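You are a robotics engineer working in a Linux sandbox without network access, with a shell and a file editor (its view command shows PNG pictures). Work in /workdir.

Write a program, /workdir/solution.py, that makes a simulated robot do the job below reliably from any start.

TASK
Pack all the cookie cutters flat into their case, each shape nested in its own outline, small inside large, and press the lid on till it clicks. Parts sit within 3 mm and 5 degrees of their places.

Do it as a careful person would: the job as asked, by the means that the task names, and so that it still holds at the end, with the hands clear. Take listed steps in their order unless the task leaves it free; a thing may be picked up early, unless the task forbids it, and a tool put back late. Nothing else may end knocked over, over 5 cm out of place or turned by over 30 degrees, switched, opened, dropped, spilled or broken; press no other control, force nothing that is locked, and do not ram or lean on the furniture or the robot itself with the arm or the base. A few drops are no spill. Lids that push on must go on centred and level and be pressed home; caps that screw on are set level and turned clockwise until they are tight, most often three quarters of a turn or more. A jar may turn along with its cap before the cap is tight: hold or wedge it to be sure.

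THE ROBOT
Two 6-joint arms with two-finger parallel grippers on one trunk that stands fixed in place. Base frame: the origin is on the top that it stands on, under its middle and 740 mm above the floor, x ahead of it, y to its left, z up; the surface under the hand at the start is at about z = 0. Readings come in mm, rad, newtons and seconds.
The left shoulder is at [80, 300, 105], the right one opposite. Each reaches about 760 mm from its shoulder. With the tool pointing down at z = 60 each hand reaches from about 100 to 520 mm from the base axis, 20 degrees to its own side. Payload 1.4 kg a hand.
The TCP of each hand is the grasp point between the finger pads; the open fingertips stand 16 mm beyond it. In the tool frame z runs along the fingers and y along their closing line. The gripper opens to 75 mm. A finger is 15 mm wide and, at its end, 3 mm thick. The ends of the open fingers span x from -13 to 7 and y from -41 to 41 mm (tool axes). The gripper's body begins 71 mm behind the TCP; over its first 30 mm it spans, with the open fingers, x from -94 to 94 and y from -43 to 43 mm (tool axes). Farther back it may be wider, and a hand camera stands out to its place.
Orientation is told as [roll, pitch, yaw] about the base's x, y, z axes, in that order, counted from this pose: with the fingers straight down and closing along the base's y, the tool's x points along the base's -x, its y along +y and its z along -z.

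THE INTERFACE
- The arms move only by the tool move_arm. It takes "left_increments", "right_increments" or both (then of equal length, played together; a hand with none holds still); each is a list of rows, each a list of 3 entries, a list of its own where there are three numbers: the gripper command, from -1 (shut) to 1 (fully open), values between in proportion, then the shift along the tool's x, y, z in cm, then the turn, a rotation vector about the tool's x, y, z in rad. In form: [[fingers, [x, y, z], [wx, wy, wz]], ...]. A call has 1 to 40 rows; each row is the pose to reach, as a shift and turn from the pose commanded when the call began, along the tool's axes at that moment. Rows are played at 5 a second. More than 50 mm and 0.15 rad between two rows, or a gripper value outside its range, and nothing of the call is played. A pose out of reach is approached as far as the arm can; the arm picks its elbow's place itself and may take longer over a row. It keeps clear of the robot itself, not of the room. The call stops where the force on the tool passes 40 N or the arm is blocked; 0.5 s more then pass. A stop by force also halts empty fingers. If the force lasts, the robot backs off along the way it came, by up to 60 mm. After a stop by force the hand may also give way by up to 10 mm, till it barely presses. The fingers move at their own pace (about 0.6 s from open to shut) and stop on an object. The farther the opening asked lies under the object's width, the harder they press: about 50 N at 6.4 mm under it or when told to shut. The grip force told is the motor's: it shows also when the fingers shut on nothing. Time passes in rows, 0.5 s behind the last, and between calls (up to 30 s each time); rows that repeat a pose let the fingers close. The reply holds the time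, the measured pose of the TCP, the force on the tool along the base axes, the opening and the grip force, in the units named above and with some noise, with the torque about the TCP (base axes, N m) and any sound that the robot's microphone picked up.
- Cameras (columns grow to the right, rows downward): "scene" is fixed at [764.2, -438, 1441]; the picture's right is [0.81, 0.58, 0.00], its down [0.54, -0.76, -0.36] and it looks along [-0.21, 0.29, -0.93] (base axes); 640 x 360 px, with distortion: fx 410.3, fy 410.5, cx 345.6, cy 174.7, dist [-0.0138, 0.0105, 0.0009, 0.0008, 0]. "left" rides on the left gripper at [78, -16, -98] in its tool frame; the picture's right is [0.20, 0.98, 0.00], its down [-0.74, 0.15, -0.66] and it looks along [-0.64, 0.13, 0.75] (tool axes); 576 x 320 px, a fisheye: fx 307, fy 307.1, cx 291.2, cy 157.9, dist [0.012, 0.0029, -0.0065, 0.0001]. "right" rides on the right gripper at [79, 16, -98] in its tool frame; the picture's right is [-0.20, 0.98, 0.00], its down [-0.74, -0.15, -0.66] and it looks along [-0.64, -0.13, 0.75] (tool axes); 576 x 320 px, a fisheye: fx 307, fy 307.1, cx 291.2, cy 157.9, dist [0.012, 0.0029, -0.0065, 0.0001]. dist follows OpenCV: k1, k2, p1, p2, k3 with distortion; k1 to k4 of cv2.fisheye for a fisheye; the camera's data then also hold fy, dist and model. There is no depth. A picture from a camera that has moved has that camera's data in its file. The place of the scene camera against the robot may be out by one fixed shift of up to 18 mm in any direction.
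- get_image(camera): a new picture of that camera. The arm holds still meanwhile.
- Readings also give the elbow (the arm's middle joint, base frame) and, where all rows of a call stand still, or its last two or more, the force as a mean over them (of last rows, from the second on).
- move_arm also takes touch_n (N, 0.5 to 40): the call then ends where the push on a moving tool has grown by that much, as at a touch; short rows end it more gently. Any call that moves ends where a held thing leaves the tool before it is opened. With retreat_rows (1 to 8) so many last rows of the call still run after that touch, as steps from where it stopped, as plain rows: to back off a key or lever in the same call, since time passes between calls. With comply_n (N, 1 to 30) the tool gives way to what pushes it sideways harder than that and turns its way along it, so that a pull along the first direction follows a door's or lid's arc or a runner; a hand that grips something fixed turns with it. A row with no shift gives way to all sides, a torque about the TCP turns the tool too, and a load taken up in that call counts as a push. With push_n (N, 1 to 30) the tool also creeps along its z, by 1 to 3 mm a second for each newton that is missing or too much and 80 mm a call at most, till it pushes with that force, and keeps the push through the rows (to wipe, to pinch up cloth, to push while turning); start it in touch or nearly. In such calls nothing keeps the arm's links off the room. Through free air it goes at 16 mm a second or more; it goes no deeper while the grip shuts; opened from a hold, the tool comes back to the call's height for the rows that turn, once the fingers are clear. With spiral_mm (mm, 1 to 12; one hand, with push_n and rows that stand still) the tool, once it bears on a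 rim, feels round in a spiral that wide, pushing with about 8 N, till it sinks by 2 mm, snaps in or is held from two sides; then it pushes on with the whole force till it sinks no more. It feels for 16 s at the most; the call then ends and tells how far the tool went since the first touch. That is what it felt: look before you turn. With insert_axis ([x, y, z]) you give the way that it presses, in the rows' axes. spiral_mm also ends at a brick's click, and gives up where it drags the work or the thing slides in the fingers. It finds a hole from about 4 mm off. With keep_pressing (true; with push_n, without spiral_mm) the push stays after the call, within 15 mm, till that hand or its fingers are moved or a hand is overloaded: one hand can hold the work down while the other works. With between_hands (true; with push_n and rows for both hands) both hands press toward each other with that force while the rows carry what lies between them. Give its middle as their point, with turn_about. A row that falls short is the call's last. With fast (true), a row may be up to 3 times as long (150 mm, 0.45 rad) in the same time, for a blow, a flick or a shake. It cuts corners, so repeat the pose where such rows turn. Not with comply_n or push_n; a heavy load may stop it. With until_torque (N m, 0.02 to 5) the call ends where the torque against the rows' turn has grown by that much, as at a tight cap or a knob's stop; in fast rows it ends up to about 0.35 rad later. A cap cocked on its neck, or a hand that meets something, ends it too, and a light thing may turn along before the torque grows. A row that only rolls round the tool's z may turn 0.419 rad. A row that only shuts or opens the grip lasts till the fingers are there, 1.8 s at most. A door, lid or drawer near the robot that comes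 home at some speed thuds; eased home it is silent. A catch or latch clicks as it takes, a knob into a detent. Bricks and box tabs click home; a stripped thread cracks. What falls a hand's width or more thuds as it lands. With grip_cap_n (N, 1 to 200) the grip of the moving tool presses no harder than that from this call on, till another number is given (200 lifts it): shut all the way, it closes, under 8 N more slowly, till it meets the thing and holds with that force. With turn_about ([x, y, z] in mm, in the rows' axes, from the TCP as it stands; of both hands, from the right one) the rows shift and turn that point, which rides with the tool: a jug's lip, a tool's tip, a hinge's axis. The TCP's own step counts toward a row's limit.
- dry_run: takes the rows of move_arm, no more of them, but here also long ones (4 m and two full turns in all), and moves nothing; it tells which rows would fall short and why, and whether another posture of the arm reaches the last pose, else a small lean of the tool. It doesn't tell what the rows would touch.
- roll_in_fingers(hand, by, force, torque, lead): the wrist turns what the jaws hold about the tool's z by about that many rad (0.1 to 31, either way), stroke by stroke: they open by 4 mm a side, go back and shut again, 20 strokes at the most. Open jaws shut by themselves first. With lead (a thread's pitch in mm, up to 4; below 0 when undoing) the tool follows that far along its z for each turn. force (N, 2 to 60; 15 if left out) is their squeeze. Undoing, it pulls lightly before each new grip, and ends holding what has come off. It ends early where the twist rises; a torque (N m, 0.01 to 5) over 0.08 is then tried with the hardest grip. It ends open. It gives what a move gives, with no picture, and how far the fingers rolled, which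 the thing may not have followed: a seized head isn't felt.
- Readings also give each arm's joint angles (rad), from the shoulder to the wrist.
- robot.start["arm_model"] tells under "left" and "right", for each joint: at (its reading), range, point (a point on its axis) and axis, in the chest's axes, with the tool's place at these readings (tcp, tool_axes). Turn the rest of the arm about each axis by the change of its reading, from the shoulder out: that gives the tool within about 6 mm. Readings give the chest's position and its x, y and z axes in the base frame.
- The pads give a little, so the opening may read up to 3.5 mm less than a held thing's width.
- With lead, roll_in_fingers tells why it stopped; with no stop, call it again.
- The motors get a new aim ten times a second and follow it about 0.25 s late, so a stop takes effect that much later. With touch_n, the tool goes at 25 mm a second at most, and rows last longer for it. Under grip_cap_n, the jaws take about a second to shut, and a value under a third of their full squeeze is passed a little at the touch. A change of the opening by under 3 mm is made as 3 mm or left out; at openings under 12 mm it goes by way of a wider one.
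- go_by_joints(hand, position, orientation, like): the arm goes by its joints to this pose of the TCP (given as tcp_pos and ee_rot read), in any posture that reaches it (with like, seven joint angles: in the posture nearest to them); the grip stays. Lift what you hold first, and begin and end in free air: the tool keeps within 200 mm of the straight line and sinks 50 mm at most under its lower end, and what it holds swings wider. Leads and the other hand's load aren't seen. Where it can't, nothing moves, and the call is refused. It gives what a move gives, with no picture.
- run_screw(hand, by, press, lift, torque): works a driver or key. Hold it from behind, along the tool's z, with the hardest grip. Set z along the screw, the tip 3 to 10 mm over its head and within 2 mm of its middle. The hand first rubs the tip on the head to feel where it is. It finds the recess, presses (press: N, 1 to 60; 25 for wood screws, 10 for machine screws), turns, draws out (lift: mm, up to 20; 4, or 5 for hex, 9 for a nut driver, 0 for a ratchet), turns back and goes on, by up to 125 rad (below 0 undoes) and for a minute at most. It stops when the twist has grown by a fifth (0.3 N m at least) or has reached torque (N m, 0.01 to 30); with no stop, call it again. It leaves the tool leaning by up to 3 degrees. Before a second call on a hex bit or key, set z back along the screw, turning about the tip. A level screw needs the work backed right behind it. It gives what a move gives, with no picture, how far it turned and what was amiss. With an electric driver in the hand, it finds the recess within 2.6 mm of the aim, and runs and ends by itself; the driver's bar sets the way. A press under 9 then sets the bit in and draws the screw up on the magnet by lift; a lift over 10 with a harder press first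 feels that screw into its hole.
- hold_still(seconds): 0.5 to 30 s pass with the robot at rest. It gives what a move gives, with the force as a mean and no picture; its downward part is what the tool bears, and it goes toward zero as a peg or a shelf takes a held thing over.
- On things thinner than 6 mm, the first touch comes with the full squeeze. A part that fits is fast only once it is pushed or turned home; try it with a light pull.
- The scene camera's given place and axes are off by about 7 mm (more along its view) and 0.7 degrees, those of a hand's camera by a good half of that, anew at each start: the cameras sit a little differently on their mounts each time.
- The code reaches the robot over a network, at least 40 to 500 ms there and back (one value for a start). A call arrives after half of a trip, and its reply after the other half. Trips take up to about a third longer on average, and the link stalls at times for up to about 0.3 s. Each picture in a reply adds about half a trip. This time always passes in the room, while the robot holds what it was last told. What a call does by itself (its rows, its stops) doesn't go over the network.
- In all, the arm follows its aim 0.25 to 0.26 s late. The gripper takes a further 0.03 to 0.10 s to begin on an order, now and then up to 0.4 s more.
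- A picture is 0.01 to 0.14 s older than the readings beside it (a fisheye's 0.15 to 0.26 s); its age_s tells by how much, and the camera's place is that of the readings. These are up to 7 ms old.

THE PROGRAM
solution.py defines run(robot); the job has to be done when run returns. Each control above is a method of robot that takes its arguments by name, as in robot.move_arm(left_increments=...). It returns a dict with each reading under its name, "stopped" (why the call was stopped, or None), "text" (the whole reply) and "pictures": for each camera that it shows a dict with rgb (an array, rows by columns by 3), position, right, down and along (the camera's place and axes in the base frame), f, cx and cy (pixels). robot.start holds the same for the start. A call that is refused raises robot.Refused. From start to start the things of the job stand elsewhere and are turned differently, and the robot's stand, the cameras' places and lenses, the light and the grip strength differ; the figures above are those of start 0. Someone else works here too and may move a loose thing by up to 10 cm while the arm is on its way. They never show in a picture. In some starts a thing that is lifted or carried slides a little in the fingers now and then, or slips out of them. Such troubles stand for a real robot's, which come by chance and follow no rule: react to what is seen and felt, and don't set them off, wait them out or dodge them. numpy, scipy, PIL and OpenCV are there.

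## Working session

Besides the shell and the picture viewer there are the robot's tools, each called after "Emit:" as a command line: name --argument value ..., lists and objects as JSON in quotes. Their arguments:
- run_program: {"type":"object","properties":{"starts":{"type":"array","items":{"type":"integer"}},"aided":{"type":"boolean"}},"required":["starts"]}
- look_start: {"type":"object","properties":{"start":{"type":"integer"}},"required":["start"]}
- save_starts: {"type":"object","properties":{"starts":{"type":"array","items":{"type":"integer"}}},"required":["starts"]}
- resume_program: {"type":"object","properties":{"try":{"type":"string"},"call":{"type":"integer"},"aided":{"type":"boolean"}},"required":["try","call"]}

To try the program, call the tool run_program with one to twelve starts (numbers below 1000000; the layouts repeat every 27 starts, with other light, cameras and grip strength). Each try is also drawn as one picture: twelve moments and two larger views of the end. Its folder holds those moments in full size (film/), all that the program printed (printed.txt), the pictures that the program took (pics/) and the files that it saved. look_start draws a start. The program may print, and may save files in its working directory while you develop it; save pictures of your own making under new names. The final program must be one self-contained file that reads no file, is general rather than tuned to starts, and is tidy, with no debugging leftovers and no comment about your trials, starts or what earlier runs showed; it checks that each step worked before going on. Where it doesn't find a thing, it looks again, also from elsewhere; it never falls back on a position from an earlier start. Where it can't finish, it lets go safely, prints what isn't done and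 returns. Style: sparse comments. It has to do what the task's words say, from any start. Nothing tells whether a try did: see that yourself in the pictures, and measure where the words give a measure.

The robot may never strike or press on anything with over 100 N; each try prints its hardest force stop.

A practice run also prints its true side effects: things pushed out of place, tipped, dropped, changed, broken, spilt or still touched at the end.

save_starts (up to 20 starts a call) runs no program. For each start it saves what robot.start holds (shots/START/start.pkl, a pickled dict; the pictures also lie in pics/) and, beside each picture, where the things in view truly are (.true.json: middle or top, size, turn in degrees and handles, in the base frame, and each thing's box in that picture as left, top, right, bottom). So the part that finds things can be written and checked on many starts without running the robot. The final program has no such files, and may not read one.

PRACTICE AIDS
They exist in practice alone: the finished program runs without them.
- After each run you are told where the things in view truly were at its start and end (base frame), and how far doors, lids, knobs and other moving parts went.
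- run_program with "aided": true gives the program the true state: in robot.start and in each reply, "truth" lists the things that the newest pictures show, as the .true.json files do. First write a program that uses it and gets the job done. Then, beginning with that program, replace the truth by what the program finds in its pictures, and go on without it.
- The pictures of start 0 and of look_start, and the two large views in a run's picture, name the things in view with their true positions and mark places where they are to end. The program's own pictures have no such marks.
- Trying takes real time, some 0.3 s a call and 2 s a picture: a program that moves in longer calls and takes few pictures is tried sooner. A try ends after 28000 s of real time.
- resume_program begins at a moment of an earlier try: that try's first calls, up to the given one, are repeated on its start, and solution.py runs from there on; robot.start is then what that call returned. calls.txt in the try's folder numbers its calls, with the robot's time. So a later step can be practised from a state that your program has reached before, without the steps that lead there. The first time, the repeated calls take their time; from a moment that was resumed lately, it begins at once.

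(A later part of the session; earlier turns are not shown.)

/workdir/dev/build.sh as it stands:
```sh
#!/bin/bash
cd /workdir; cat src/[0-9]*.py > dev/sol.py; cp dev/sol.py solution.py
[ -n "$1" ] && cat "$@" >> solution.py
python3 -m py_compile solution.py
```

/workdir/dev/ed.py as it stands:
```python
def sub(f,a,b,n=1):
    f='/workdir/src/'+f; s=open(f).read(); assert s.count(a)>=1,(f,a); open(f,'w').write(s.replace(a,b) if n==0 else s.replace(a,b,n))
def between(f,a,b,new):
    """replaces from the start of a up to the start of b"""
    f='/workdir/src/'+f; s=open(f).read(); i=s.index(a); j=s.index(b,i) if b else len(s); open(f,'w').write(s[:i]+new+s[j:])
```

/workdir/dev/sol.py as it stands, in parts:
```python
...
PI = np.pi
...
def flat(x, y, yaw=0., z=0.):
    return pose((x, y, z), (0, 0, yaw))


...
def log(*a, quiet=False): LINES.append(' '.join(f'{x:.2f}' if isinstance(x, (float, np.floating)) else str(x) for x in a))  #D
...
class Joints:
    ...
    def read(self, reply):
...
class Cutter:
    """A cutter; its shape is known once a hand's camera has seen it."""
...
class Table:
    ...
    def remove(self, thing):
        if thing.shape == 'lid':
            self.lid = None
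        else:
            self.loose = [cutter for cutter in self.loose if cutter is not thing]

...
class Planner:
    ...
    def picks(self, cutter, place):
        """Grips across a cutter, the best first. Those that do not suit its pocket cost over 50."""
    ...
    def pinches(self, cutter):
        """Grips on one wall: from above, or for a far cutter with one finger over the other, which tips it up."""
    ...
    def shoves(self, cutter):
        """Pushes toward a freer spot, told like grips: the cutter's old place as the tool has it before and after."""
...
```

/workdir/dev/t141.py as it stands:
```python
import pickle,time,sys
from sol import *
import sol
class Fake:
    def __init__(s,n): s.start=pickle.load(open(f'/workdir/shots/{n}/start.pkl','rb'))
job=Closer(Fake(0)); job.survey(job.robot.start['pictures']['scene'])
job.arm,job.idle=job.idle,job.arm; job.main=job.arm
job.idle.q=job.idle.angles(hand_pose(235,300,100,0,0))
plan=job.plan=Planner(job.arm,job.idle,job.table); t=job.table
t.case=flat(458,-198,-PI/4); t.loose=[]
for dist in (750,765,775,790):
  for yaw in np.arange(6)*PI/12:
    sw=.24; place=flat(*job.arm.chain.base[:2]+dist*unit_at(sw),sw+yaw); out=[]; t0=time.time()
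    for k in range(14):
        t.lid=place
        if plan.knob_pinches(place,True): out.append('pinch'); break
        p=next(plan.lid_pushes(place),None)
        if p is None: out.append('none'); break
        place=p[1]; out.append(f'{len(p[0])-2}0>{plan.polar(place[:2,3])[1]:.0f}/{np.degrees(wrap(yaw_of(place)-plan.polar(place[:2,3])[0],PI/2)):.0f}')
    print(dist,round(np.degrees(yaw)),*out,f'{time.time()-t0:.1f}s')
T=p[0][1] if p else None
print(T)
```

Emit:
run_program --starts '[384,378,381,380,386,388,395,399]' --aided true

```text
start 384: the program ran to its end; ended at 1284 s after 1044 calls; force stops 0; side effects: none; picture: runs/071_start384/film.png
truly, at the start (base frame, mm): large star cutter middle [73.0, -132.0, 11.0], turned 39.0 degrees; medium star cutter middle [333.0, -105.0, 11.0], turned -92.0 degrees; small star cutter middle [485.0, 115.0, 11.0], turned -56.0 degrees; large heart cutter middle [614.0, -233.0, 11.0], turned -57.0 degrees; medium heart cutter middle [257.0, 14.0, 11.0], turned 72.0 degrees; small heart cutter middle [517.0, -244.0, 11.0], turned 140.0 degrees; large round cutter middle [803.0, -160.0, 11.0], turned 114.0 degrees; medium round cutter middle [422.0, -275.0, 11.0], turned 130.0 degrees; small round cutter middle [741.0, -325.0, 11.0], turned 137.0 degrees; tiny round cutter middle [257.0, -59.0, 11.0], turned -163.0 degrees; large square cutter middle [489.0, 215.0, 11.0], turned 108.0 degrees; medium square cutter middle [334.0, -383.0, 11.0], turned -94.0 degrees; small square cutter middle [255.0, 188.0, 11.0], turned 112.0 degrees; cutter case lid middle [793.0, 60.0, 21.0], turned 30.0 degrees; cookie cutter case middle [500.0, -80.0, 18.0], turned 0.0 degrees
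truly, at the end (base frame, mm): large star cutter middle [452.0, -38.0, 19.0], turned 144.0 degrees; large heart cutter middle [544.0, -34.0, 19.0], turned -1.0 degrees; medium heart cutter middle [545.0, -34.0, 19.0], turned 0.0 degrees; small heart cutter middle [545.0, -33.0, 19.0], turned 0.0 degrees; cutter case lid middle [500.0, -80.0, 48.0], turned 0.0 degrees; cookie cutter case middle [500.0, -80.0, 18.0], turned 0.0 degrees
The cutters are packed and the lid has clicked shut.
calls 1044 real 1712

start 378: the program ran to its end; ended at 352 s after 210 calls; force stops 0; side effects: none; picture: runs/071_start378/film.png
truly, at the start (base frame, mm): large star cutter middle [208.0, 167.0, 11.0], turned 174.0 degrees; medium star cutter middle [325.0, -356.0, 11.0], turned -27.0 degrees; small star cutter middle [585.0, -144.0, 11.0], turned -52.0 degrees; large heart cutter middle [501.0, -429.0, 11.0], turned -73.0 degrees; medium heart cutter middle [331.0, -25.0, 11.0], turned 37.0 degrees; small heart cutter middle [649.0, -197.0, 11.0], turned -175.0 degrees; large round cutter middle [610.0, -498.0, 11.0], turned -43.0 degrees; medium round cutter middle [231.0, -176.0, 11.0], turned -63.0 degrees; small round cutter middle [622.0, -373.0, 11.0], turned -83.0 degrees; tiny round cutter middle [184.0, -65.0, 11.0], turned -57.0 degrees; large square cutter middle [708.0, -286.0, 11.0], turned -104.0 degrees; medium square cutter middle [106.0, -161.0, 11.0], turned -46.0 degrees; small square cutter middle [299.0, -119.0, 11.0], turned 46.0 degrees; cutter case lid middle [805.0, -118.0, 21.0], turned 120.0 degrees; cookie cutter case middle [438.0, -198.0, 18.0], turned -45.0 degrees
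truly, at the end (base frame, mm): large star cutter middle [208.0, 167.0, 11.0], turned 174.0 degrees; medium star cutter middle [325.0, -356.0, 11.0], turned -27.0 degrees; small star cutter middle [641.0, -121.0, 11.0], turned -55.0 degrees; large heart cutter middle [501.0, -429.0, 11.0], turned -73.0 degrees; medium heart cutter middle [331.0, -25.0, 11.0], turned 37.0 degrees; small heart cutter middle [649.0, -197.0, 11.0], turned -175.0 degrees; large round cutter middle [610.0, -498.0, 11.0], turned -43.0 degrees; medium round cutter middle [231.0, -176.0, 11.0], turned -63.0 degrees; small round cutter middle [622.0, -373.0, 11.0], turned -83.0 degrees; tiny round cutter middle [376.0, -198.0, 19.0], turned -91.0 degrees; large square cutter middle [708.0, -286.0, 11.0], turned -104.0 degrees; medium square cutter middle [106.0, -161.0, 11.0], turned -46.0 degrees; small square cutter middle [439.0, -261.0, 19.0], turned -45.0 degrees; cutter case lid middle [805.0, -118.0, 21.0], turned 120.0 degrees; cookie cutter case middle [438.0, -198.0, 18.0], turned -45.0 degrees
Trying again: the small star cutter is not where it was.
Trying again: there is no clear way to the small star cutter.
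Trying again: there is no clear way to the small star cutter.
Trying again: there is no clear way to the small star cutter.
Trying again: there is no clear way to the small star cutter.
Trying again: there is no clear way to the small star cutter.
Trying again: there is no clear way to the small star cutter.
Trying again: there is no clear way to the small star cutter.
Trying again: there is no clear way to the small star cutter.
Trying again: there is no clear way to the small star cutter.
Trying again: there is no clear way to the small star cutter.
Trying again: there is no clear way to the small star cutter.
Trying again: there is no clear way to the small star cutter.
Not done, as there is no clear way to the small star cutter. Not packed: large star, large heart, large round, large square, medium star, medium heart, medium round, medium square, small star, small heart, small round. The lid is not on.
calls 210 real 363

start 381: the program ran to its end; ended at 884 s after 783 calls; force stops 0; side effects: none; picture: runs/071_start381/film.png
truly, at the start (base frame, mm): large star cutter middle [362.0, 130.0, 11.0], turned 155.0 degrees; medium star cutter middle [127.0, -39.0, 11.0], turned -95.0 degrees; small star cutter middle [327.0, -364.0, 11.0], turned 94.0 degrees; large heart cutter middle [425.0, -616.0, 11.0], turned -151.0 degrees; medium heart cutter middle [245.0, -151.0, 11.0], turned -132.0 degrees; small heart cutter middle [498.0, -462.0, 11.0], turned -113.0 degrees; large round cutter middle [788.0, -521.0, 11.0], turned 0.0 degrees; medium round cutter middle [206.0, -248.0, 11.0], turned -38.0 degrees; small round cutter middle [753.0, -373.0, 11.0], turned -32.0 degrees; tiny round cutter middle [228.0, -63.0, 11.0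], turned -61.0 degrees; large square cutter middle [278.0, -294.0, 11.0], turned 119.0 degrees; medium square cutter middle [425.0, 10.0, 11.0], turned -146.0 degrees; small square cutter middle [485.0, -52.0, 11.0], turned -9.0 degrees; cutter case lid middle [807.0, -121.0, 21.0], turned 89.0 degrees; cookie cutter case middle [438.0, -198.0, 18.0], turned -45.0 degrees
truly, at the end (base frame, mm): large star cutter middle [435.0, -135.0, 19.0], turned 99.0 degrees; small round cutter middle [374.0, -198.0, 19.0], turned -89.0 degrees; medium square cutter middle [439.0, -262.0, 19.0], turned -135.0 degrees; small square cutter middle [438.0, -262.0, 19.0], turned -135.0 degrees; cutter case lid middle [438.0, -198.0, 48.0], turned 45.0 degrees; cookie cutter case middle [438.0, -198.0, 18.0], turned -45.0 degrees
The cutters are packed and the lid has clicked shut.
calls 783 real 1302

start 380: the program ran to its end; ended at 933 s after 695 calls; force stops 0; side effects: none; picture: runs/071_start380/film.png
truly, at the start (base frame, mm): large star cutter middle [250.0, 119.0, 11.0], turned -176.0 degrees; medium star cutter middle [527.0, 11.0, 11.0], turned -171.0 degrees; small star cutter middle [562.0, -84.0, 11.0], turned -107.0 degrees; large heart cutter middle [358.0, -500.0, 11.0], turned -63.0 degrees; medium heart cutter middle [327.0, 0.0, 11.0], turned -99.0 degrees; small heart cutter middle [349.0, -369.0, 11.0], turned 28.0 degrees; large round cutter middle [699.0, -522.0, 11.0], turned 41.0 degrees; medium round cutter middle [218.0, -321.0, 11.0], turned 50.0 degrees; small round cutter middle [497.0, -611.0, 11.0], turned -85.0 degrees; tiny round cutter middle [243.0, -214.0, 11.0], turned 21.0 degrees; large square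 cutter middle [526.0, -408.0, 11.0], turned 173.0 degrees; medium square cutter middle [208.0, -66.0, 11.0], turned -147.0 degrees; small square cutter middle [434.0, 27.0, 11.0], turned -71.0 degrees; cutter case lid middle [742.0, -263.0, 21.0], turned 69.0 degrees; cookie cutter case middle [438.0, -198.0, 18.0], turned -45.0 degrees
truly, at the end (base frame, mm): large star cutter middle [435.0, -135.0, 19.0], turned 99.0 degrees; medium star cutter middle [441.0, -133.0, 19.0], turned -45.0 degrees; small star cutter middle [441.0, -136.0, 19.0], turned -116.0 degrees; medium heart cutter middle [503.0, -198.0, 19.0], turned -45.0 degrees; small square cutter middle [439.0, -261.0, 19.0], turned -45.0 degrees; cutter case lid middle [438.0, -198.0, 48.0], turned 45.0 degrees; cookie cutter case middle [438.0, -198.0, 18.0], turned -45.0 degrees
The cutters are packed and the lid has clicked shut.
calls 695 real 1296

start 386: the program ran to its end; ended at 786 s after 695 calls; force stops 0; side effects: none; picture: runs/071_start386/film.png
truly, at the start (base frame, mm): large star cutter middle [347.0, -1.0, 11.0], turned 52.0 degrees; medium star cutter middle [262.0, -32.0, 11.0], turned 135.0 degrees; small star cutter middle [286.0, 76.0, 11.0], turned -178.0 degrees; large heart cutter middle [297.0, -387.0, 11.0], turned 46.0 degrees; medium heart cutter middle [174.0, 128.0, 11.0], turned 104.0 degrees; small heart cutter middle [453.0, -341.0, 11.0], turned -124.0 degrees; large round cutter middle [628.0, -424.0, 11.0], turned 51.0 degrees; medium round cutter middle [182.0, -357.0, 11.0], turned 153.0 degrees; small round cutter middle [755.0, -249.0, 11.0], turned 61.0 degrees; tiny round cutter middle [175.0, -92.0, 11.0], turned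 44.0 degrees; large square cutter middle [551.0, -383.0, 11.0], turned -62.0 degrees; medium square cutter middle [150.0, -161.0, 11.0], turned 102.0 degrees; small square cutter middle [228.0, 38.0, 11.0], turned -168.0 degrees; cutter case lid middle [681.0, -60.0, 21.0], turned -38.0 degrees; cookie cutter case middle [368.0, -198.0, 18.0], turned -45.0 degrees
truly, at the end (base frame, mm): large star cutter middle [370.0, -132.0, 19.0], turned -45.0 degrees; small star cutter middle [367.0, -136.0, 19.0], turned 171.0 degrees; small round cutter middle [305.0, -198.0, 19.0], turned 30.0 degrees; cutter case lid middle [368.0, -198.0, 48.0], turned -135.0 degrees; cookie cutter case middle [368.0, -198.0, 18.0], turned -45.0 degrees
The cutters are packed and the lid has clicked shut.
calls 695 real 1127

start 388: the program ran to its end; ended at 1070 s after 856 calls; force stops 0; side effects: none; picture: runs/071_start388/film.png
truly, at the start (base frame, mm): large star cutter middle [237.0, 108.0, 11.0], turned -69.0 degrees; medium star cutter middle [253.0, -218.0, 11.0], turned -123.0 degrees; small star cutter middle [430.0, 23.0, 11.0], turned -77.0 degrees; large heart cutter middle [543.0, -349.0, 11.0], turned -152.0 degrees; medium heart cutter middle [513.0, -69.0, 11.0], turned 150.0 degrees; small heart cutter middle [566.0, 0.0, 11.0], turned 61.0 degrees; large round cutter middle [734.0, -546.0, 11.0], turned 82.0 degrees; medium round cutter middle [299.0, -389.0, 11.0], turned 68.0 degrees; small round cutter middle [435.0, -495.0, 11.0], turned 180.0 degrees; tiny round cutter middle [302.0, -92.0, 11.0], turned 95.0 degrees; large square cutter middle [363.0, -335.0, 11.0], turned 63.0 degrees; medium square cutter middle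 [143.0, -267.0, 11.0], turned 49.0 degrees; small square cutter middle [373.0, -12.0, 11.0], turned -151.0 degrees; cutter case lid middle [791.0, -276.0, 21.0], turned 71.0 degrees; cookie cutter case middle [438.0, -198.0, 18.0], turned -45.0 degrees
truly, at the end (base frame, mm): large star cutter middle [440.0, -136.0, 19.0], turned -118.0 degrees; small star cutter middle [440.0, -135.0, 19.0], turned -117.0 degrees; medium heart cutter middle [504.0, -197.0, 19.0], turned -44.0 degrees; small heart cutter middle [504.0, -197.0, 19.0], turned -44.0 degrees; small square cutter middle [439.0, -261.0, 19.0], turned -135.0 degrees; cutter case lid middle [438.0, -198.0, 48.0], turned 45.0 degrees; cookie cutter case middle [438.0, -198.0, 18.0], turned -45.0 degrees
Trying again: the fingers missed the lid.
Trying again: the fingers missed the lid.
The cutters are packed and the lid has clicked shut.
calls 856 real 1383

start 395: the program ran to its end; ended at 877 s after 714 calls; force stops 0; side effects: none; picture: runs/071_start395/film.png
truly, at the start (base frame, mm): large star cutter middle [414.0, 100.0, 11.0], turned 69.0 degrees; medium star cutter middle [283.0, -34.0, 11.0], turned -116.0 degrees; small star cutter middle [462.0, 26.0, 11.0], turned 117.0 degrees; large heart cutter middle [331.0, -354.0, 11.0], turned -33.0 degrees; medium heart cutter middle [363.0, 4.0, 11.0], turned -97.0 degrees; small heart cutter middle [642.0, -58.0, 11.0], turned -97.0 degrees; large round cutter middle [536.0, -340.0, 11.0], turned -67.0 degrees; medium round cutter middle [267.0, 84.0, 11.0], turned -62.0 degrees; small round cutter middle [801.0, -358.0, 11.0], turned 130.0 degrees; tiny round cutter middle [138.0, -160.0, 11.0], turned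 -28.0 degrees; large square cutter middle [388.0, -461.0, 11.0], turned -158.0 degrees; medium square cutter middle [95.0, -34.0, 11.0], turned -3.0 degrees; small square cutter middle [270.0, -171.0, 11.0], turned 171.0 degrees; cutter case lid middle [702.0, -578.0, 21.0], turned 35.0 degrees; cookie cutter case middle [438.0, -198.0, 18.0], turned -45.0 degrees
truly, at the end (base frame, mm): large star cutter middle [437.0, -131.0, 19.0], turned 26.0 degrees; small star cutter middle [439.0, -136.0, 19.0], turned 172.0 degrees; medium heart cutter middle [503.0, -198.0, 19.0], turned -45.0 degrees; small heart cutter middle [504.0, -197.0, 19.0], turned -45.0 degrees; medium round cutter middle [375.0, -198.0, 19.0], turned -98.0 degrees; small round cutter middle [375.0, -198.0, 19.0], turned 97.0 degrees; cutter case lid middle [438.0, -198.0, 48.0], turned 45.0 degrees; cookie cutter case middle [438.0, -198.0, 18.0], turned -45.0 degrees
The cutters are packed and the lid has clicked shut.
calls 714 real 1186

start 399: the program ran to its end; ended at 1123 s after 838 calls; force stops 0; side effects: none; picture: runs/071_start399/film.png
truly, at the start (base frame, mm): large star cutter middle [298.0, 212.0, 11.0], turned -75.0 degrees; medium star cutter middle [420.0, 6.0, 11.0], turned -90.0 degrees; small star cutter middle [473.0, -436.0, 11.0], turned 91.0 degrees; large heart cutter middle [423.0, -524.0, 11.0], turned -107.0 degrees; medium heart cutter middle [318.0, 23.0, 11.0], turned -150.0 degrees; small heart cutter middle [778.0, -365.0, 11.0], turned 75.0 degrees; large round cutter middle [708.0, -479.0, 11.0], turned -151.0 degrees; medium round cutter middle [272.0, -316.0, 11.0], turned 56.0 degrees; small round cutter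 middle [792.0, -263.0, 11.0], turned -28.0 degrees; tiny round cutter middle [60.0, -114.0, 11.0], turned 62.0 degrees; large square cutter middle [625.0, -396.0, 11.0], turned -24.0 degrees; medium square cutter middle [209.0, 106.0, 11.0], turned 25.0 degrees; small square cutter middle [281.0, -89.0, 11.0], turned -92.0 degrees; cutter case lid middle [700.0, -99.0, 21.0], turned -119.0 degrees; cookie cutter case middle [438.0, -198.0, 18.0], turned -45.0 degrees
truly, at the end (base frame, mm): large star cutter middle [438.0, -137.0, 19.0], turned 171.0 degrees; medium star cutter middle [441.0, -136.0, 19.0], turned -118.0 degrees; medium heart cutter middle [505.0, -197.0, 19.0], turned -45.0 degrees; small heart cutter middle [504.0, -197.0, 19.0], turned -45.0 degrees; small round cutter middle [375.0, -198.0, 19.0], turned -86.0 degrees; cutter case lid middle [438.0, -198.0, 48.0], turned -135.0 degrees; cookie cutter case middle [438.0, -198.0, 18.0], turned -45.0 degrees
Trying again: the fingers did not get down beside the large star cutter.
Trying again: the fingers did not get down beside the large star cutter.
Trying again: the fingers did not get down beside the large star cutter.
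The cutters are packed and the lid has clicked shut.
calls 838 real 1511
```

```bash
cd /workdir; tail -45 runs/071_start378/log.txt | cut -c1-170; cat src/75_pack.py
```

```text
#171 scene
survey 0 0 0 0 1 1 1 1 2 2 2 2st [4.4 4.9]
follow [-1.3  1.6 -4.9 11.6  3.   1.1] [-1  1 -1 -1  1 -1]
#175 right
tip 1.11 [-0.2 -0.2] True [-6.  -5.2  5.1]
tip 1.05 [0.2 0.6] True [-5.9 -5.2  5.2]
spot 2 [ 594.2 -141. ] 0.00 star 0.93 82
TROUBLE there is no clear way to the small star cutter 
follow [ 3.   2.1  2.9 -1.   2.8 -5.5] [-1 -1  1  1 -1  1]
#179 scene
survey 0 0 0 0 1 1 1 1 2 2 2 2st [4.4 4.9]
follow [-0.1  1.9 -6.7 25.1 -8.  -3.7] [ 1  1 -1  1 -1  1]
#183 right
tip 1.07 [-0.2  0.3] True [-5.8 -5.2  5.3]
tip 0.59 [ 9.4 -5.5] False [-5.8 -5.2  5.3]
spot 2 [ 594.2 -141. ] 0.00 star 0.89 86
TROUBLE there is no clear way to the small star cutter 
follow [-9.   4.8 -3.7  0.5  2.  -4.2] [ 1 -1  1  1  1 -1]
#188 scene
survey 0 0 0 0 1 1 1 1 2 2 2 2st [4.4 4.9]
follow [-3.  -0.7 -5.3  7.3 -1.5 -0.4] [-1  1  1 -1 -1 -1]
#192 right
tip 0.98 [0.2 0.2] True [-5.8 -5.2  5.3]
tip 1.05 [-0.1 -0.6] True [-5.9 -5.2  5.2]
spot 2 [ 594.2 -141. ] 0.00 star 0.73 62
TROUBLE there is no clear way to the small star cutter 
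follow [ 3.  -5.2  2.9  3.4  1.4 23.7] [-1 -1  1  1  1  1]
#196 scene
survey 0 0 0 0 1 1 1 1 2 2 2 2st [4.4 4.9]
follow [ 4.4 -6.1 11.3 -2.9 -9.7 -0.4] [ 1  1 -1 -1 -1  1]
#200 right
tip 1.06 [-0.2  0.4] True [-5.8 -5.1  5.4]
tip 0.67 [9.6 9.2] False [-5.8 -5.1  5.4]
spot 2 [ 594.2 -141. ] 0.00 star 0.91 79
TROUBLE there is no clear way to the small star cutter 
follow [-3.   6.  -1.7 -0.7  3.6  3.9] [ 1 -1  1  1  1 -1]
#205 scene
survey 0 0 0 0 1 1 1 1 2 2 2 2st [4.4 4.9]
follow [-2.5 -4.   2.6  6.3  2.3  1.5] [-1  1 -1 -1 -1 -1]
#209 right
tip 1.03 [ 0.3 -0.3] True [-5.8 -5.3  5.3]
tip 1.11 [-0.2 -0.7] True [-5.9 -5.2  5.2]
spot 2 [ 594.2 -141. ] 0.00 star 0.91 77
TROUBLE there is no clear way to the small star cutter 
follow [ 0.  -0.  -0.2 -0.1  0.1  1.3] [0 0 0 0 0 0]
class Packer(Worker):
    """Packs the cutters from the smallest on, each larger one lowered over those in its pocket."""

    def __init__(self, robot):
        super().__init__(robot)
        self.redone = dict.fromkeys(POCKETS, 0)

    def fit_packed(self, view, case, cutter, spread, reaches=(6, 4, 3, 2, 2), shift=np.eye(4)):
        others = [(c.body, case @ c.place) for c in self.table.nests[cutter.shape] if c is not cutter]
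        others += self.load_in_view() + [(case_body(), case)]
        return view.fit(cutter.body, case @ cutter.place @ shift, spread, reaches, others)

    def seek_packed(self, view, case, cutter):
        """Fits a cutter that lies flat in its pocket, but may have been pushed."""
        spread = (3, 3, .3, .008, .008, .08)
        fit = self.fit_packed(view, case, cutter, spread)
        shifts = [flat(*xy) for xy in np.r_[circle(4, 6), circle(8, 10)]] + [flat(0, 0, .2), flat(0, 0, -.2)]
        if not fit.good(.72):
            fit = best_fit([fit] + [self.fit_packed(view, case, cutter, spread, shift=T) for T in shifts], 20)
        return fit

    def see_inner(self, view, case, cutter):
        """Measures a packed cutter that the held one partly hides, the more so the lower it is."""
        high = (inv(case) @ self.sight)[2, 3] > CASE_FLOOR + HEIGHT + 9
        fit = self.seek_packed(view, case, cutter) if high else self.fit_packed(view, case, cutter, (2, 2, .3, .008, .008, .05))
        steady = self.fit_packed(view, case, cutter, (.1, .1, .1, .002, .002, .002), (2, 2))
        log('  nest', cutter.level, high, fit.share, steady.share, fit.count, twist(inv(self.table.seat(cutter.shape)) @ inv(case) @ fit.place) * [1, 1, 1, 1e3, 1e3, 1e3], quiet=True)  #D
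        if fit.good(min(max(steady.share + .17, .5), .75), 20):
            cutter.place = levelled(inv(case) @ fit.place, CASE_FLOOR)
        elif high and not steady.good(.3, 10):
            raise Trouble(f'the {cutter} does not show in its pocket')

    def see_pocket(self, seat, over_nest):
        """Where the held cutter has to go: on its seat, or else round the one that stands there."""
        view, cutter, before = self.look(), self.held, self.table.case
        case = self.see_case(view)
        self.see_held(view, case)
        if case is None or gap(before, self.table.case)[0] > 20:
            raise Trouble('the case is not where it was')
        if over_nest:
            inner = self.table.nests[cutter.shape][-1]
            self.see_inner(view, case, inner)
            turn = wrap(yaw_of(inner.place) - yaw_of(seat), 2 * PI / SYMMETRY[cutter.shape])
            seat = flat(*inner.place[:2, 3], yaw_of(seat) + turn, CASE_FLOOR)
        goal = self.arm.camera() @ case @ seat
        if cutter.shape == 'round':
            goal = goal @ flat(0, 0, yaw_of(inv(goal) @ self.arm.tool() @ self.grasp))
        return goal

    def line_up(self, seat, over_nest, height):
        """Holds the cutter a little above a height, such that the shoulder lowers it onto its goal there."""
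        arm, cutter = self.arm, self.held
        lean = np.interp(self.plan.polar(arm.tool()[:2, 3])[1], (170, 300), (.02, .035))
        tolerance = np.array([.55, .55, 2.2, lean, lean, 1 if cutter.shape == 'round' else .022])
        threaded = bool(self.table.nests[cutter.shape]) and not over_nest
        for attempt in range(9):
            goal = raised(self.see_pocket(seat, over_nest), height)
            rise, *turn = arm.miss(self.grasp, goal)[2:5]
            cocked = threaded and norm(turn) > .09
            stop = arm.swung(goal, max(rise + 1, 4.5) if cocked else np.clip(rise, 4.5, 6))
            miss = arm.miss(self.grasp, stop)
            log('line up', height, rise, miss * [1, 1, 1, 1e3, 1e3, 1e3], norm(miss / tolerance))  #D
            if norm(miss / tolerance / [1, 1, 1.5, 2, 2, 1]) < 1.15 + .15 * attempt and not cocked:
                return goal
            if self.plan.rate(goal @ inv(self.grasp), arm.width, [cutter.shape], 0) == np.inf:
                raise Trouble(f'the {cutter} sits too badly in the fingers')
            if rise < 2.5:
                arm.sink(self.grasp, stop)
            if attempt % 3 == 2:
                arm.anchor()
            if not threaded and (norm(miss[:2]) > 5 or miss[2] > 8 or norm(miss[3:]) > .08):
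                self.move([arm.angles(raised(stop, 4) @ inv(self.grasp))], step=8)
            arm.trim(self.grasp, stop, tolerance, 4 + int(max(miss[2], 0) / 6))
        raise Trouble(f'the {cutter} could not be lined up')

    def pass_rim(self, seat, over_nest, rim):
        """Lowers the held cutter past a rim of that height."""
        arm = self.arm
        for _ in range(4):
            goal = self.line_up(seat, over_nest, rim - 1)
            arm.sink(self.grasp, raised(goal, -min(5.5, rim - 1.5)))
            miss = arm.miss(self.grasp, self.see_pocket(seat, over_nest))
            log('passed', rim, miss * [1, 1, 1, 1e3, 1e3, 1e3])  #D
            if miss[2] + 20 * norm(miss[3:5]) < max(rim - 2, 4) and norm(miss[:2]) < 2.5:
                return
            aside = arm.miss(self.grasp, goal)
            if norm(aside[:2]) > 2 and self.table.nests[self.held.shape]:  # it would hook the inner one on its way up
                arm.trim(self.grasp, raised(goal, aside[2] + 1), np.array([1, 1, 2, .05, .05, 1]), 2)
            arm.sink(self.grasp, raised(goal, 5))
            if over_nest and miss[2] < rim + 2:
                self.move([arm.angles(raised(goal, 25) @ inv(self.grasp))], step=8)
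        raise Trouble(f'the {self.held} does not go in')

    def centre_nest(self, seat, rim):
        """Steers the held cutter past its seat, so that its wall pushes a stray one inside it to the middle."""
        cutter = self.held
        inner = max(self.table.nests[cutter.shape], key=lambda c: norm((c.place - seat)[:2, 3]))
        off = (inner.place - seat)[:2, 3]
        if norm(off) > 1.7:
            play = (NEST_STEP - WALL) * (inner.level - cutter.level)
            log('SHEPHERD', str(inner), off)  #D
            self.line_up(flat(*-unit(off) * (play - .7)) @ seat, False, rim - 1)
            inner.place = flat(*-off + .7 * unit(off)) @ inner.place

    def settle(self, seat):
        """Takes the held cutter down to the floor of its pocket."""
        arm, nest = self.arm, self.table.nests[self.held.shape]
        rim = CASE_RIDGE - CASE_FLOOR if self.held.level == 0 else 2.5
        if nest:
            self.pass_rim(seat, True, HEIGHT)
        try:
            if nest:  # pushed high up, the inner ones would tip and jam
                arm.sink(self.grasp, raised(self.table.case @ seat, rim + 4), plumb=True)
                log('slid', arm.miss(self.grasp, self.table.case @ seat) * [1, 1, 1, 1e3, 1e3, 1e3])  #D
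                self.centre_nest(seat, rim)
            self.pass_rim(seat, False, rim)
        except Trouble:
            miss = arm.miss(self.grasp, self.table.case @ seat)
            log('LOW trouble', miss)  #D
            if arm.width < self.held_width - 12 or norm(miss[:2]) > (6 if nest else 3) or miss[2] > (18 if nest else 12):
                raise
            arm.sink(self.grasp, self.table.case @ seat, plumb=True)

    def insert(self):
        """Sets the held cutter into its pocket. False if this grip does not allow it."""
        arm, plan, table, cutter = self.arm, self.plan, self.table, self.held
        if arm is not self.main or not table.due(cutter) or tilt_of(self.grasp @ DOWN) > .63 or arm.width < 15:
            return False
        seats = [table.seat(cutter.shape, k) for k in range(SYMMETRY[cutter.shape])]
        costs = [plan.rate_fine(table.case @ seat @ inv(self.grasp), arm.width + 14, [cutter.shape]) for seat in seats]
        for seat in (seats[k] for k in np.argsort(costs)[:8] if costs[k] < np.inf):
            goal = arm.angles(table.case @ seat @ inv(self.grasp))
            path = self.way_to(plan.lifted(goal, HEIGHT + 15), [goal])
            if path:
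                break
            plan.shunned.append(self.goal)
        else:
            return False
        self.travel(path)
        self.settle(seat)
        cutter.place = levelled(inv(table.case) @ arm.tool() @ self.grasp, CASE_FLOOR)
        table.nests[cutter.shape].append(cutter)
        self.let_go()
        self.check_nest(cutter.shape, at_hand=True)
        return True

    def off_seat(self, cutter):
        """A packed cutter's distance from its seat in mm, and its turn or lean in degrees."""
        off = inv(self.table.seat(cutter.shape)) @ cutter.place
        turn = wrap(yaw_of(off), 2 * PI / SYMMETRY[cutter.shape]) * (cutter.shape != 'round')
        return norm(off[:3, 3]), np.degrees(max(abs(turn), tilt_of(off), abs(off[2, 3]) / 30))

    def measure_nest(self, view, case, nest):
        """How far each cutter of a nest is off its seat; nan for those that do not show."""
        outer, off = nest[-1], np.full((len(nest), 2), np.nan)
        lying, free = self.seek_packed(view, case, outer), self.fit_packed(view, case, outer, (4, 4, 4, .1, .1, .1))
        log('CHECK', str(outer), lying.share, free.share, twist(inv(case @ self.table.seat(outer.shape)) @ lying.place)[:2], twist(inv(case @ self.table.seat(outer.shape)) @ free.place)[:5] * [1, 1, 1, 1e3, 1e3])  #D
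        if lying.good(max(.62, free.share - .12)):
            outer.place = levelled(inv(case) @ lying.place, CASE_FLOOR)
            off[-1] = self.off_seat(outer)
        elif free.good(.75):
            outer.place = inv(case) @ free.place
            off[-1] = self.off_seat(outer)
        for k, cutter in reversed(list(enumerate(nest[:-1]))):
            fit = self.fit_packed(view, case, cutter, (1.5, 1.5, .3, .008, .008, .03), (4, 3, 2, 2))
            if fit.good(.6, 20):
                cutter.place = levelled(inv(case) @ fit.place, CASE_FLOOR)
                off[k] = self.off_seat(cutter)
        log('  inner', off.ravel())  #D
        return off

    def check_nest(self, shape, at_hand=False):
        """Looks at a nest, from more sides if in doubt, and marks a cutter that has to be set in anew."""
        table, nest, sights = self.table, self.table.nests[shape], []
        limit = np.minimum(np.array([2.3, 3.8]) * (1 + .1 * self.redone[shape]), (2.9, 4.8))
        if nest[-1].level > 0:  # the next larger cutter will centre this nest
            limit[0] = 4.5
        for attempt in range(-at_hand, 4):
            target = apply(table.case @ table.seat(shape), HEIGHT * UP)
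            view = self.go_and_look(target, attempt) if attempt >= 0 else self.look()
            case = self.see_case(view)
            if case is None:
                self.find_case()
                continue
            off = self.measure_nest(view, case, nest)
            if np.isfinite(off[-1]).all():
                sights.append(off)
                bad = np.ma.median(np.ma.masked_invalid(sights), axis=0).filled(0) > limit
                unseen = nest[-1].level == 0 and np.isnan(sights).all(0).any()
                if len(sights) == 3 or not (bad.any() or unseen):
                    break
        if sights and not bad.any():
            return
        self.redone[shape] += 1
        if not sights:
            cutter = table.unpack(shape)
            trouble, cutter.shape = Trouble(f'the {cutter} does not show in its pocket'), None
            raise trouble
        nest[np.argmax(bad[:, 1]) if bad[:, 1].any() else -1].faulty = True
        raise Trouble(f'the {nest[np.argmax(bad.any(1))]} is not on its seat')

    def find_cutter(self, spot):
        """Looks for the cutter that the table has at a spot. None if there is none."""
        near = spot.place[:2, 3]
        for attempt in range(3):
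            view = self.go_and_look(np.r_[near, HEIGHT / 2], attempt + self.setbacks)
            cutter = self.spot_cutter(view, spot.level, near, 40 + 40 * attempt)
            if cutter:
                return cutter
        log('PHANTOM', str(spot), near)  #D
        self.table.remove(spot)
        self.table.empty_spots.append(spot)
        self.survey()
        return None

    def search(self, level):
        """Looks all over the table for a cutter, first where the scene picture does not show it bare."""
        table = self.table
        unknown = cv2.blur(np.float32(table.top.top & ~table.top.bare), (61, 61))
        targets = [xy for xy in GRID[::58, ::58].reshape(-1, 2)
                   if table.overhang[cell(xy)] < 30 and self.plan.polar(xy)[1] < 780 and xy[0] > 0]
        for xy in [table.case[:2, 3]] + sorted(targets, key=lambda xy: -unknown[cell(xy)]):
            view = self.go_and_look(np.r_[xy, HEIGHT / 2], len(self.plan.shunned), heights=(150, 200))
            self.spot_cutter(view, level, xy, 130)
            self.survey()
            spots = [c for c in table.loose if c.level == level]
            if spots:
                return spots
        table.empty_spots.clear()
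        raise Trouble(f'a {SIZES[level]} cutter was not found')

    def take(self, spot):
        """Picks a cutter up, across it or else by a wall. False if there is no way to it."""
        cutter, plan = spot if spot.shape else self.find_cutter(spot), self.plan
        if cutter is None:
            return False
        # From above, one on its side shows too few edges for a closer look; the wide open fingers need none.
        if cutter.on_side and self.pick(cutter, lambda: plan.straddles(cutter), lambda cutter: None):
            return True
        return (self.pick(cutter, lambda: plan.picks(cutter, cutter.place), self.see_again)
                or self.pick(cutter, lambda: plan.pinches(cutter), self.see_again))

    def fetch(self, spot):
        """Takes a cutter or one that is in its way, with the other arm if need be."""
        cutter = spot if spot.shape else self.find_cutter(spot)
        if cutter is None:
            return
        near = [c for c in self.table.loose if gap(c.place, cutter.place)[0] < c.radius + cutter.radius + 25]
        near.sort(key=lambda c: c.level)
        around = [c for c in near if c.level < cutter.level and norm((c.place - cutter.place)[:2, 3]) < 15]
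        if any(self.take(c) for c in dict.fromkeys(around + [cutter] + near) if c in self.table.loose):
            return
        if self.nearer_to_idle(cutter):
            self.change_arms()
            if self.take(cutter):
                return
        if self.setbacks and not self.table.covers(cutter.place[:2, 3]) and self.shove(cutter):
            return
        trouble, cutter.shape = Trouble(f'there is no clear way to the {cutter}'), None
        raise trouble

    def next_cutter(self):
        """The cutter to take next: one that lies amiss in the case, else one of the smallest. None if all are in."""
        table = self.table
        strays = [c for c in table.loose if table.covers(c.place[:2, 3]) and table.missing(c.level)]
        if strays:
            return max(strays, key=lambda c: c.place[2, 3])
        for shape, nest in table.nests.items():
            if any(cutter.faulty for cutter in nest):
                return table.unpack(shape)
        for level in (3, 2, 1, 0):
            if table.missing(level):
                spots = [c for c in table.loose if c.level == level] or self.search(level)
                return min(spots, key=lambda c: abs(self.plan.polar(c.place[:2, 3])[1] - 330) - 1000 * bool(c.shape))
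        return None

    def stow(self):
        """Packs the held cutter, or else stands it aside for a better grip."""
        cutter, plan = self.held, self.plan
        self.attempts += 1
        if self.attempts > 1:
            self.find_case()
        if self.attempts > 2 or not self.insert():
            self.set_aside(lambda place: any(grip.cost < 50 for grip in plan.picks(cutter, place)))
            if self.attempts > 1 and self.table.nests[cutter.shape]:
                self.check_nest(cutter.shape)
        self.survey()

    def pack_next(self):
        """Packs one more cutter. True once all are in and have been looked over."""
        if self.held is None:
            if self.arm is not self.main:
                self.change_arms()
            cutter = self.next_cutter()
            if cutter is None:
                for shape in POCKETS:
                    self.check_nest(shape)
                return True
            self.fetch(cutter)
        if self.held is not None:
            self.stow()
        return False

    def pack(self):
        if not any(self.persist(self.pack_next, 14) for _ in range(60)):
            raise Trouble('the cutters did not all go in')
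```

View /workdir/runs/071_start378/film.png

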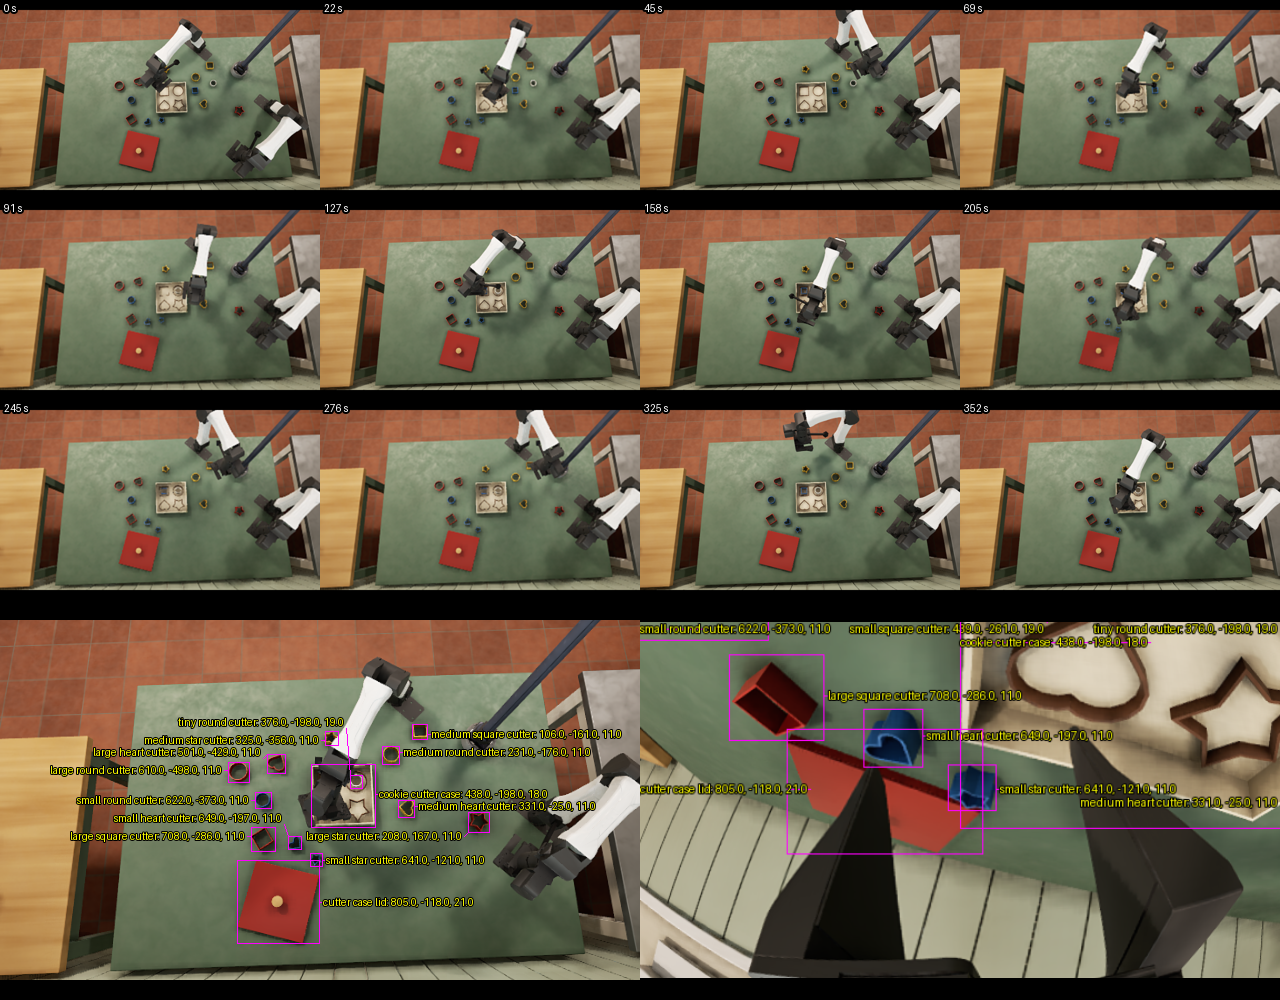

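```bash
cd /workdir; grep -n "TROUBLE" runs/071_start378/log.txt | head -3; n=$(grep -n "TROUBLE" runs/071_start378/log.txt | head -1 | cut -d: -f1); sed -n "$((n-12)),$((n+30))p" runs/071_start378/log.txt | grep -v "^follow\|^tip" | cut -c1-170; grep -n "SHIFT" runs/071_start378/log.txt; cat dev/score.py | head -5; python3 dev/score.py 071 2>/dev/null | cut -c1-200
```

```text
144:TROUBLE the small star cutter is not where it was 
158:TROUBLE there is no clear way to the small star cutter 
167:TROUBLE there is no clear way to the small star cutter 
#92 right
spot 2 [ 597. -147.] 0.00 star 0.89 88
pick small star cutter [ 594.2 -141.     0.5] cost 4.07 q [ 293.3 1014.9  733.7 1032.3   -4.5  -73.1] tilt 0.42 49.53
#96 right
again 0.06 5 [ -5.3   0.2   4.6  -2.7 -12.   52.2]
again 0.06 5 [ -0.6  16.8 -10.8  65.5  53.8  78.7]
TROUBLE the small star cutter is not where it was 
#98 scene
survey 0 0 0 0 1 1 1 1 2 2 2 2 [5.3 4.3]
#102 right
spot 2 [ 594.2 -141. ] 0.00 star 0.94 82
#106 right
spot 2 [ 594.2 -141. ] 0.00 star 0.94 82
TROUBLE there is no clear way to the small star cutter 
#108 scene
survey 0 0 0 0 1 1 1 1 2 2 2 2st [4.4 4.9]
#113 right
spot 2 [ 594.2 -141. ] 0.00 star 0.91 85
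TROUBLE there is no clear way to the small star cutter 
#118 scene
survey 0 0 0 0 1 1 1 1 2 2 2 2st [4.4 4.9]
#122 right
25:SHIFT [10.8  5.2] 0.79 [10.8 11.2]
"""score.py RUN...: true offsets of the cutters (aided runs), last sight of each; bbox offsets taken out"""
import pickle,sys,numpy as np
sys.path.insert(0,'/workdir/dev')
from sol import outline_of,SIZES
P={'star':(-45,45),'heart':(45,45),'round':(-45,-45),'square':(45,-45)}; S={'star':72,'heart':360,'round':1e-9,'square':90}
```

```bash
cd /workdir/dev; cat > t153.py <<'E'
exec(open('t141.py').read().split('for dist in')[0])
t.case=flat(443,-193,-PI/4); t.lid=flat(810,-113,np.radians(120))
t.loose=[Cutter(2,flat(654,-192)),Cutter(0,flat(713,-281)),Cutter(2,flat(627,-368))]
star=Cutter(2,flat(646,-116,np.radians(-55)),'star'); t.loose.append(star)
for ph in (0,1):
    if ph: t.loose.append(Cutter(2,flat(594,-141)))
    print('phantom',ph,[round(g.cost,1) for g in plan.picks(star,star.place)][:8],[round(g.cost,1) for g in plan.pinches(star)][:8],[round(g.cost,1) for g in plan.shoves(star)][:8])
E
python3 t153.py
```

```text
phantom 0 [np.float64(52.1), np.float64(52.8)] [np.float64(10.7), np.float64(11.0), np.float64(11.0), np.float64(11.0), np.float64(12.1), np.float64(12.3), np.float64(12.3), np.float64(12.6)] []
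phantom 1 [] [] []
```

```bash
cd /workdir/dev; PYTHONPATH=. python3 - <<'E'
from ed import *
sub('75_pack.py',"""            if cutter:
                return cutter
        log('PHANTOM'""","""            if cutter:
                self.table.remove(spot)
                return cutter
        log('PHANTOM'""")
E
cd ..; dev/build.sh; sed -n 5,30p dev/score.py; cd dev; python3 score.py ../runs/071_start* 2>&1 | cut -c1-220 | tail -20; cd ..; grep -h "^pick lid\|^take lid\|dragged\|TROUBLE\|push " runs/071_start388/log.txt runs/071_start384/log.txt | cut -c1-150;  n=$(grep -n "TROUBLE" runs/071_start399/log.txt | head -1 | cut -d: -f1); sed -n "$((n-14)),$((n+75))p" runs/071_start399/log.txt | grep "pick\|at grasp\|TROUBLE\|take\|STOP" | cut -c1-170
```

```text
P={'star':(-45,45),'heart':(45,45),'round':(-45,-45),'square':(45,-45)}; S={'star':72,'heart':360,'round':1e-9,'square':90}
def mid(sh,l):
    p=outline_of(sh,l); return (p.max(0)+p.min(0))/2
def R(a): a=np.radians(a); return np.array([[np.cos(a),-np.sin(a)],[np.sin(a),np.cos(a)]])
def offset(n,t,case):
    sh=n.split()[1]; l=SIZES.index(n.split()[0])
    d=R(-case['yaw'])@(np.array(t['centre'][:2])-case['centre'][:2])-P[sh]-R(t['yaw']-case['yaw'])@mid(sh,l)
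    return d,(t['yaw']-case['yaw']+S[sh]/2)%S[sh]-S[sh]/2,t['centre'][2],t['tilt']
if __name__=='__main__':
  for run in sys.argv[1:]:
    st,L=pickle.load(open(f'/workdir/runs/{run}/log.pkl','rb')); o={}; case=None
    for e in L:
        T={t['name']:t for t in e.get('r',{}).get('truth',[])}
        case=T.get('cookie cutter case',case)
        for n,t in T.items():
            if n.endswith('cutter') and case: o[n]=offset(n,t,case)
    print(run,'; '.join(f"{n[:2]}{n.split()[1][:2]} {np.hypot(*d):.1f}"+(f' {y:.0f}d' if abs(y)>1.5 else '')+(f' z{z} t{t}' if abs(z-19)>1 or t>1 else '') for n,(d,y,z,t) in sorted(o.items(),key=lambda k:k[0].split()[::-1])))
../runs/071_start378 lahe 231.0 -28d z11.0 t0; mehe 242.4 82d z11.0 t0; smhe 147.3 -130d z11.0 t0; laro 381.5 z11.0 t0; mero 145.0 z11.0 t0; smro 303.2 z11.0 t0; tiro 1.6; lasq 271.1 31d z11.0 t0; mesq 346.9 z11.0 t0; sm
../runs/071_start380 lahe 0.4; mehe 1.0; smhe 1.5; laro 0.4; mero 0.6; smro 0.6; tiro 0.6; lasq 1.2; mesq 1.2; smsq 1.2; last 0.2; mest 1.3; smst 1.6
../runs/071_start381 lahe 0.6; mehe 0.4; smhe 1.5; laro 0.4; mero 0.6; smro 0.4; tiro 1.6; lasq 1.1; mesq 1.1; smsq 0.4; last 0.2; mest 0.5; smst 0.3
../runs/071_start384 lahe 1.5; mehe 0.4; smhe 0.7; laro 1.0; mero 1.0; smro 1.0; tiro 1.0; lasq 0.0; mesq 1.0; smsq 1.4; last 1.3; mest 0.6; smst 0.9
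../runs/071_start386 lahe 1.6; mehe 0.4; smhe 0.5; laro 1.7; mero 0.4; smro 0.6; tiro 0.6; lasq 0.4; mesq 0.4; smsq 0.4; last 0.3; mest 0.3; smst 0.7
../runs/071_start388 lahe 1.2; mehe 2.0; smhe 1.5; laro 0.4; mero 0.6; smro 1.6; tiro 1.9; lasq 1.1; mesq 0.4; smsq 1.2; last 0.7; mest 0.8; smst 0.4
../runs/071_start395 lahe 1.1; mehe 1.0; smhe 1.5; laro 1.1; mero 0.6; smro 0.6; tiro 1.2; lasq 1.2; mesq 1.1; smsq 0.4; last 0.7; mest 0.8; smst 1.3
../runs/071_start399 lahe 1.8; mehe 3.0; smhe 1.5; laro 0.4; mero 0.6; smro 0.6; tiro 1.6; lasq 0.6; mesq 1.2; smsq 1.2; last 0.6; mest 1.0; smst 0.7
pick lid [ 817.3 -278.2   -0.7] cost 17.19 q [  13.2 1090.7 1018.1 -127.1   92.7  871.7] tilt 1.25 46.00
take lid 26 25.30 [ 2.9 -4.9  6.1]
dragged True 26 [ 753.6 -311.3] 0.00 -5.00
pick lid [ 776.3 -291.    -0.3] cost 2.23 q [ 22.6 996.3 959.9 222.7 100.3 409.4] tilt 1.05 46.00
take lid 32 0.90 [ -0.1   2.9 -10.9]
TROUBLE the fingers missed the lid 
pick lid [ 781.5 -295.2    0. ] cost 4.38 q [  18.2 1028.7  900.3  247.4  103.8  405.8] tilt 1.05 46.00
take lid 32 0.00 [ 0.9  1.3 -9.8]
TROUBLE the fingers missed the lid 
pick lid [ 791.6 -299.5    0.1] cost 6.22 q [   0.1 1005.2 1051.8   17.8  101.5  587.5] tilt 1.15 46.00
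take lid 31 31.50 [ 5.2 -6.9  2.1]
dragged True 31 [ 454.7 -568.5] 31.50 -10.04
pick lid [ 452.5 -566.2   -0.1] cost 1.03 q [-598.2  911.7  844.7 1324.1   -0.7   40.6] tilt 0.15 60
take lid 32.40 31.30 [-0.4  1.4 -1.1]
push from [-1.3  3.5 -0.8] [789.4 -98.3   8.6] lid [807.8  53. ] 0.51 826.97
push to [-7.9  5.4 -1.6] [703.6  30.5  10.4] lid [782.2 138.3] 0.02 844.89
pick lid [797.3 150.1  -0.9] cost 13.95 q [-193.2 1084.2  958.3  -49.8 -103.5 -686.9] tilt 1.20 46.00
take lid 28 28.50 [ 2.4 -1.6  3.4]
dragged True 28 [769.3 154.5] 0.00 6.69
pick lid [782.7 138.8  -0.1] cost 8.46 q [-220.2 1056.7  950.9   36.8 -111.  -538.5] tilt 1.15 46.00
take lid 31 31.40 [ 1.8 -0.7  2.2]
dragged True 31 [543.3 278.6] 31.40 -4.18
pick lid [546.5 278.1  -0.1] cost 51.41 q [ -44.6  773.2 1093.9 1027.7   -8.7    6.4] tilt 0.30 60
take lid 32.40 31.10 [-0.4  0.7 -0.4]
pick lid [221.2 114.2  -0.2] cost 1.72 q [1209.   580.9 1391.5  858.4   66.3  325.8] tilt 0.30 60
take lid 32.40 31.10 [ 0.5 -0.1 -0.6]
at grasp [  5.7  16.6  41.4 110.9 -35.8  11.6]
at grasp [  1.6   4.8  44.4  72.2 -19.2 -10.7]
TROUBLE the fingers did not get down beside the large star cutter 
pick large star cutter [283.1 211.1  -0.7] cost 9.75 q [1085.7  964.3  821.2  895.4 -348.  -658.2] tilt 0.54 69.37
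at grasp [  3.4  16.7  39.1 104.3 -22.7  14.8]
at grasp [  1.    4.6  42.9  69.6 -15.5 -15. ]
TROUBLE the fingers did not get down beside the large star cutter 
pick large star cutter [283.7 211.4  -0.9] cost 11.80 q [1084.6  967.4  817.4  896.7 -349.4 -656.3] tilt 0.54 69.37
at grasp [  2.8  19.1  38.6 111.6 -19.9  17.4]
at grasp [  0.7  -3.3  38.1  37.8  -8.5 -11.7]
TROUBLE the fingers did not get down beside the large star cutter 
pick large star cutter [283.5 211.1  -0.8] cost 13.74 q [1084.4  965.9  821.2  895.9 -350.8 -656.5] tilt 0.54 69.37
at grasp [ -1.3  -3.4  -6.6 -19.1  11.7  -3.5]
at grasp [ 0.6  0.8  1.1 -0.   0.6  8.7]
take large star cutter 53.37 54.40 [0.4 0.4 1.6]
```

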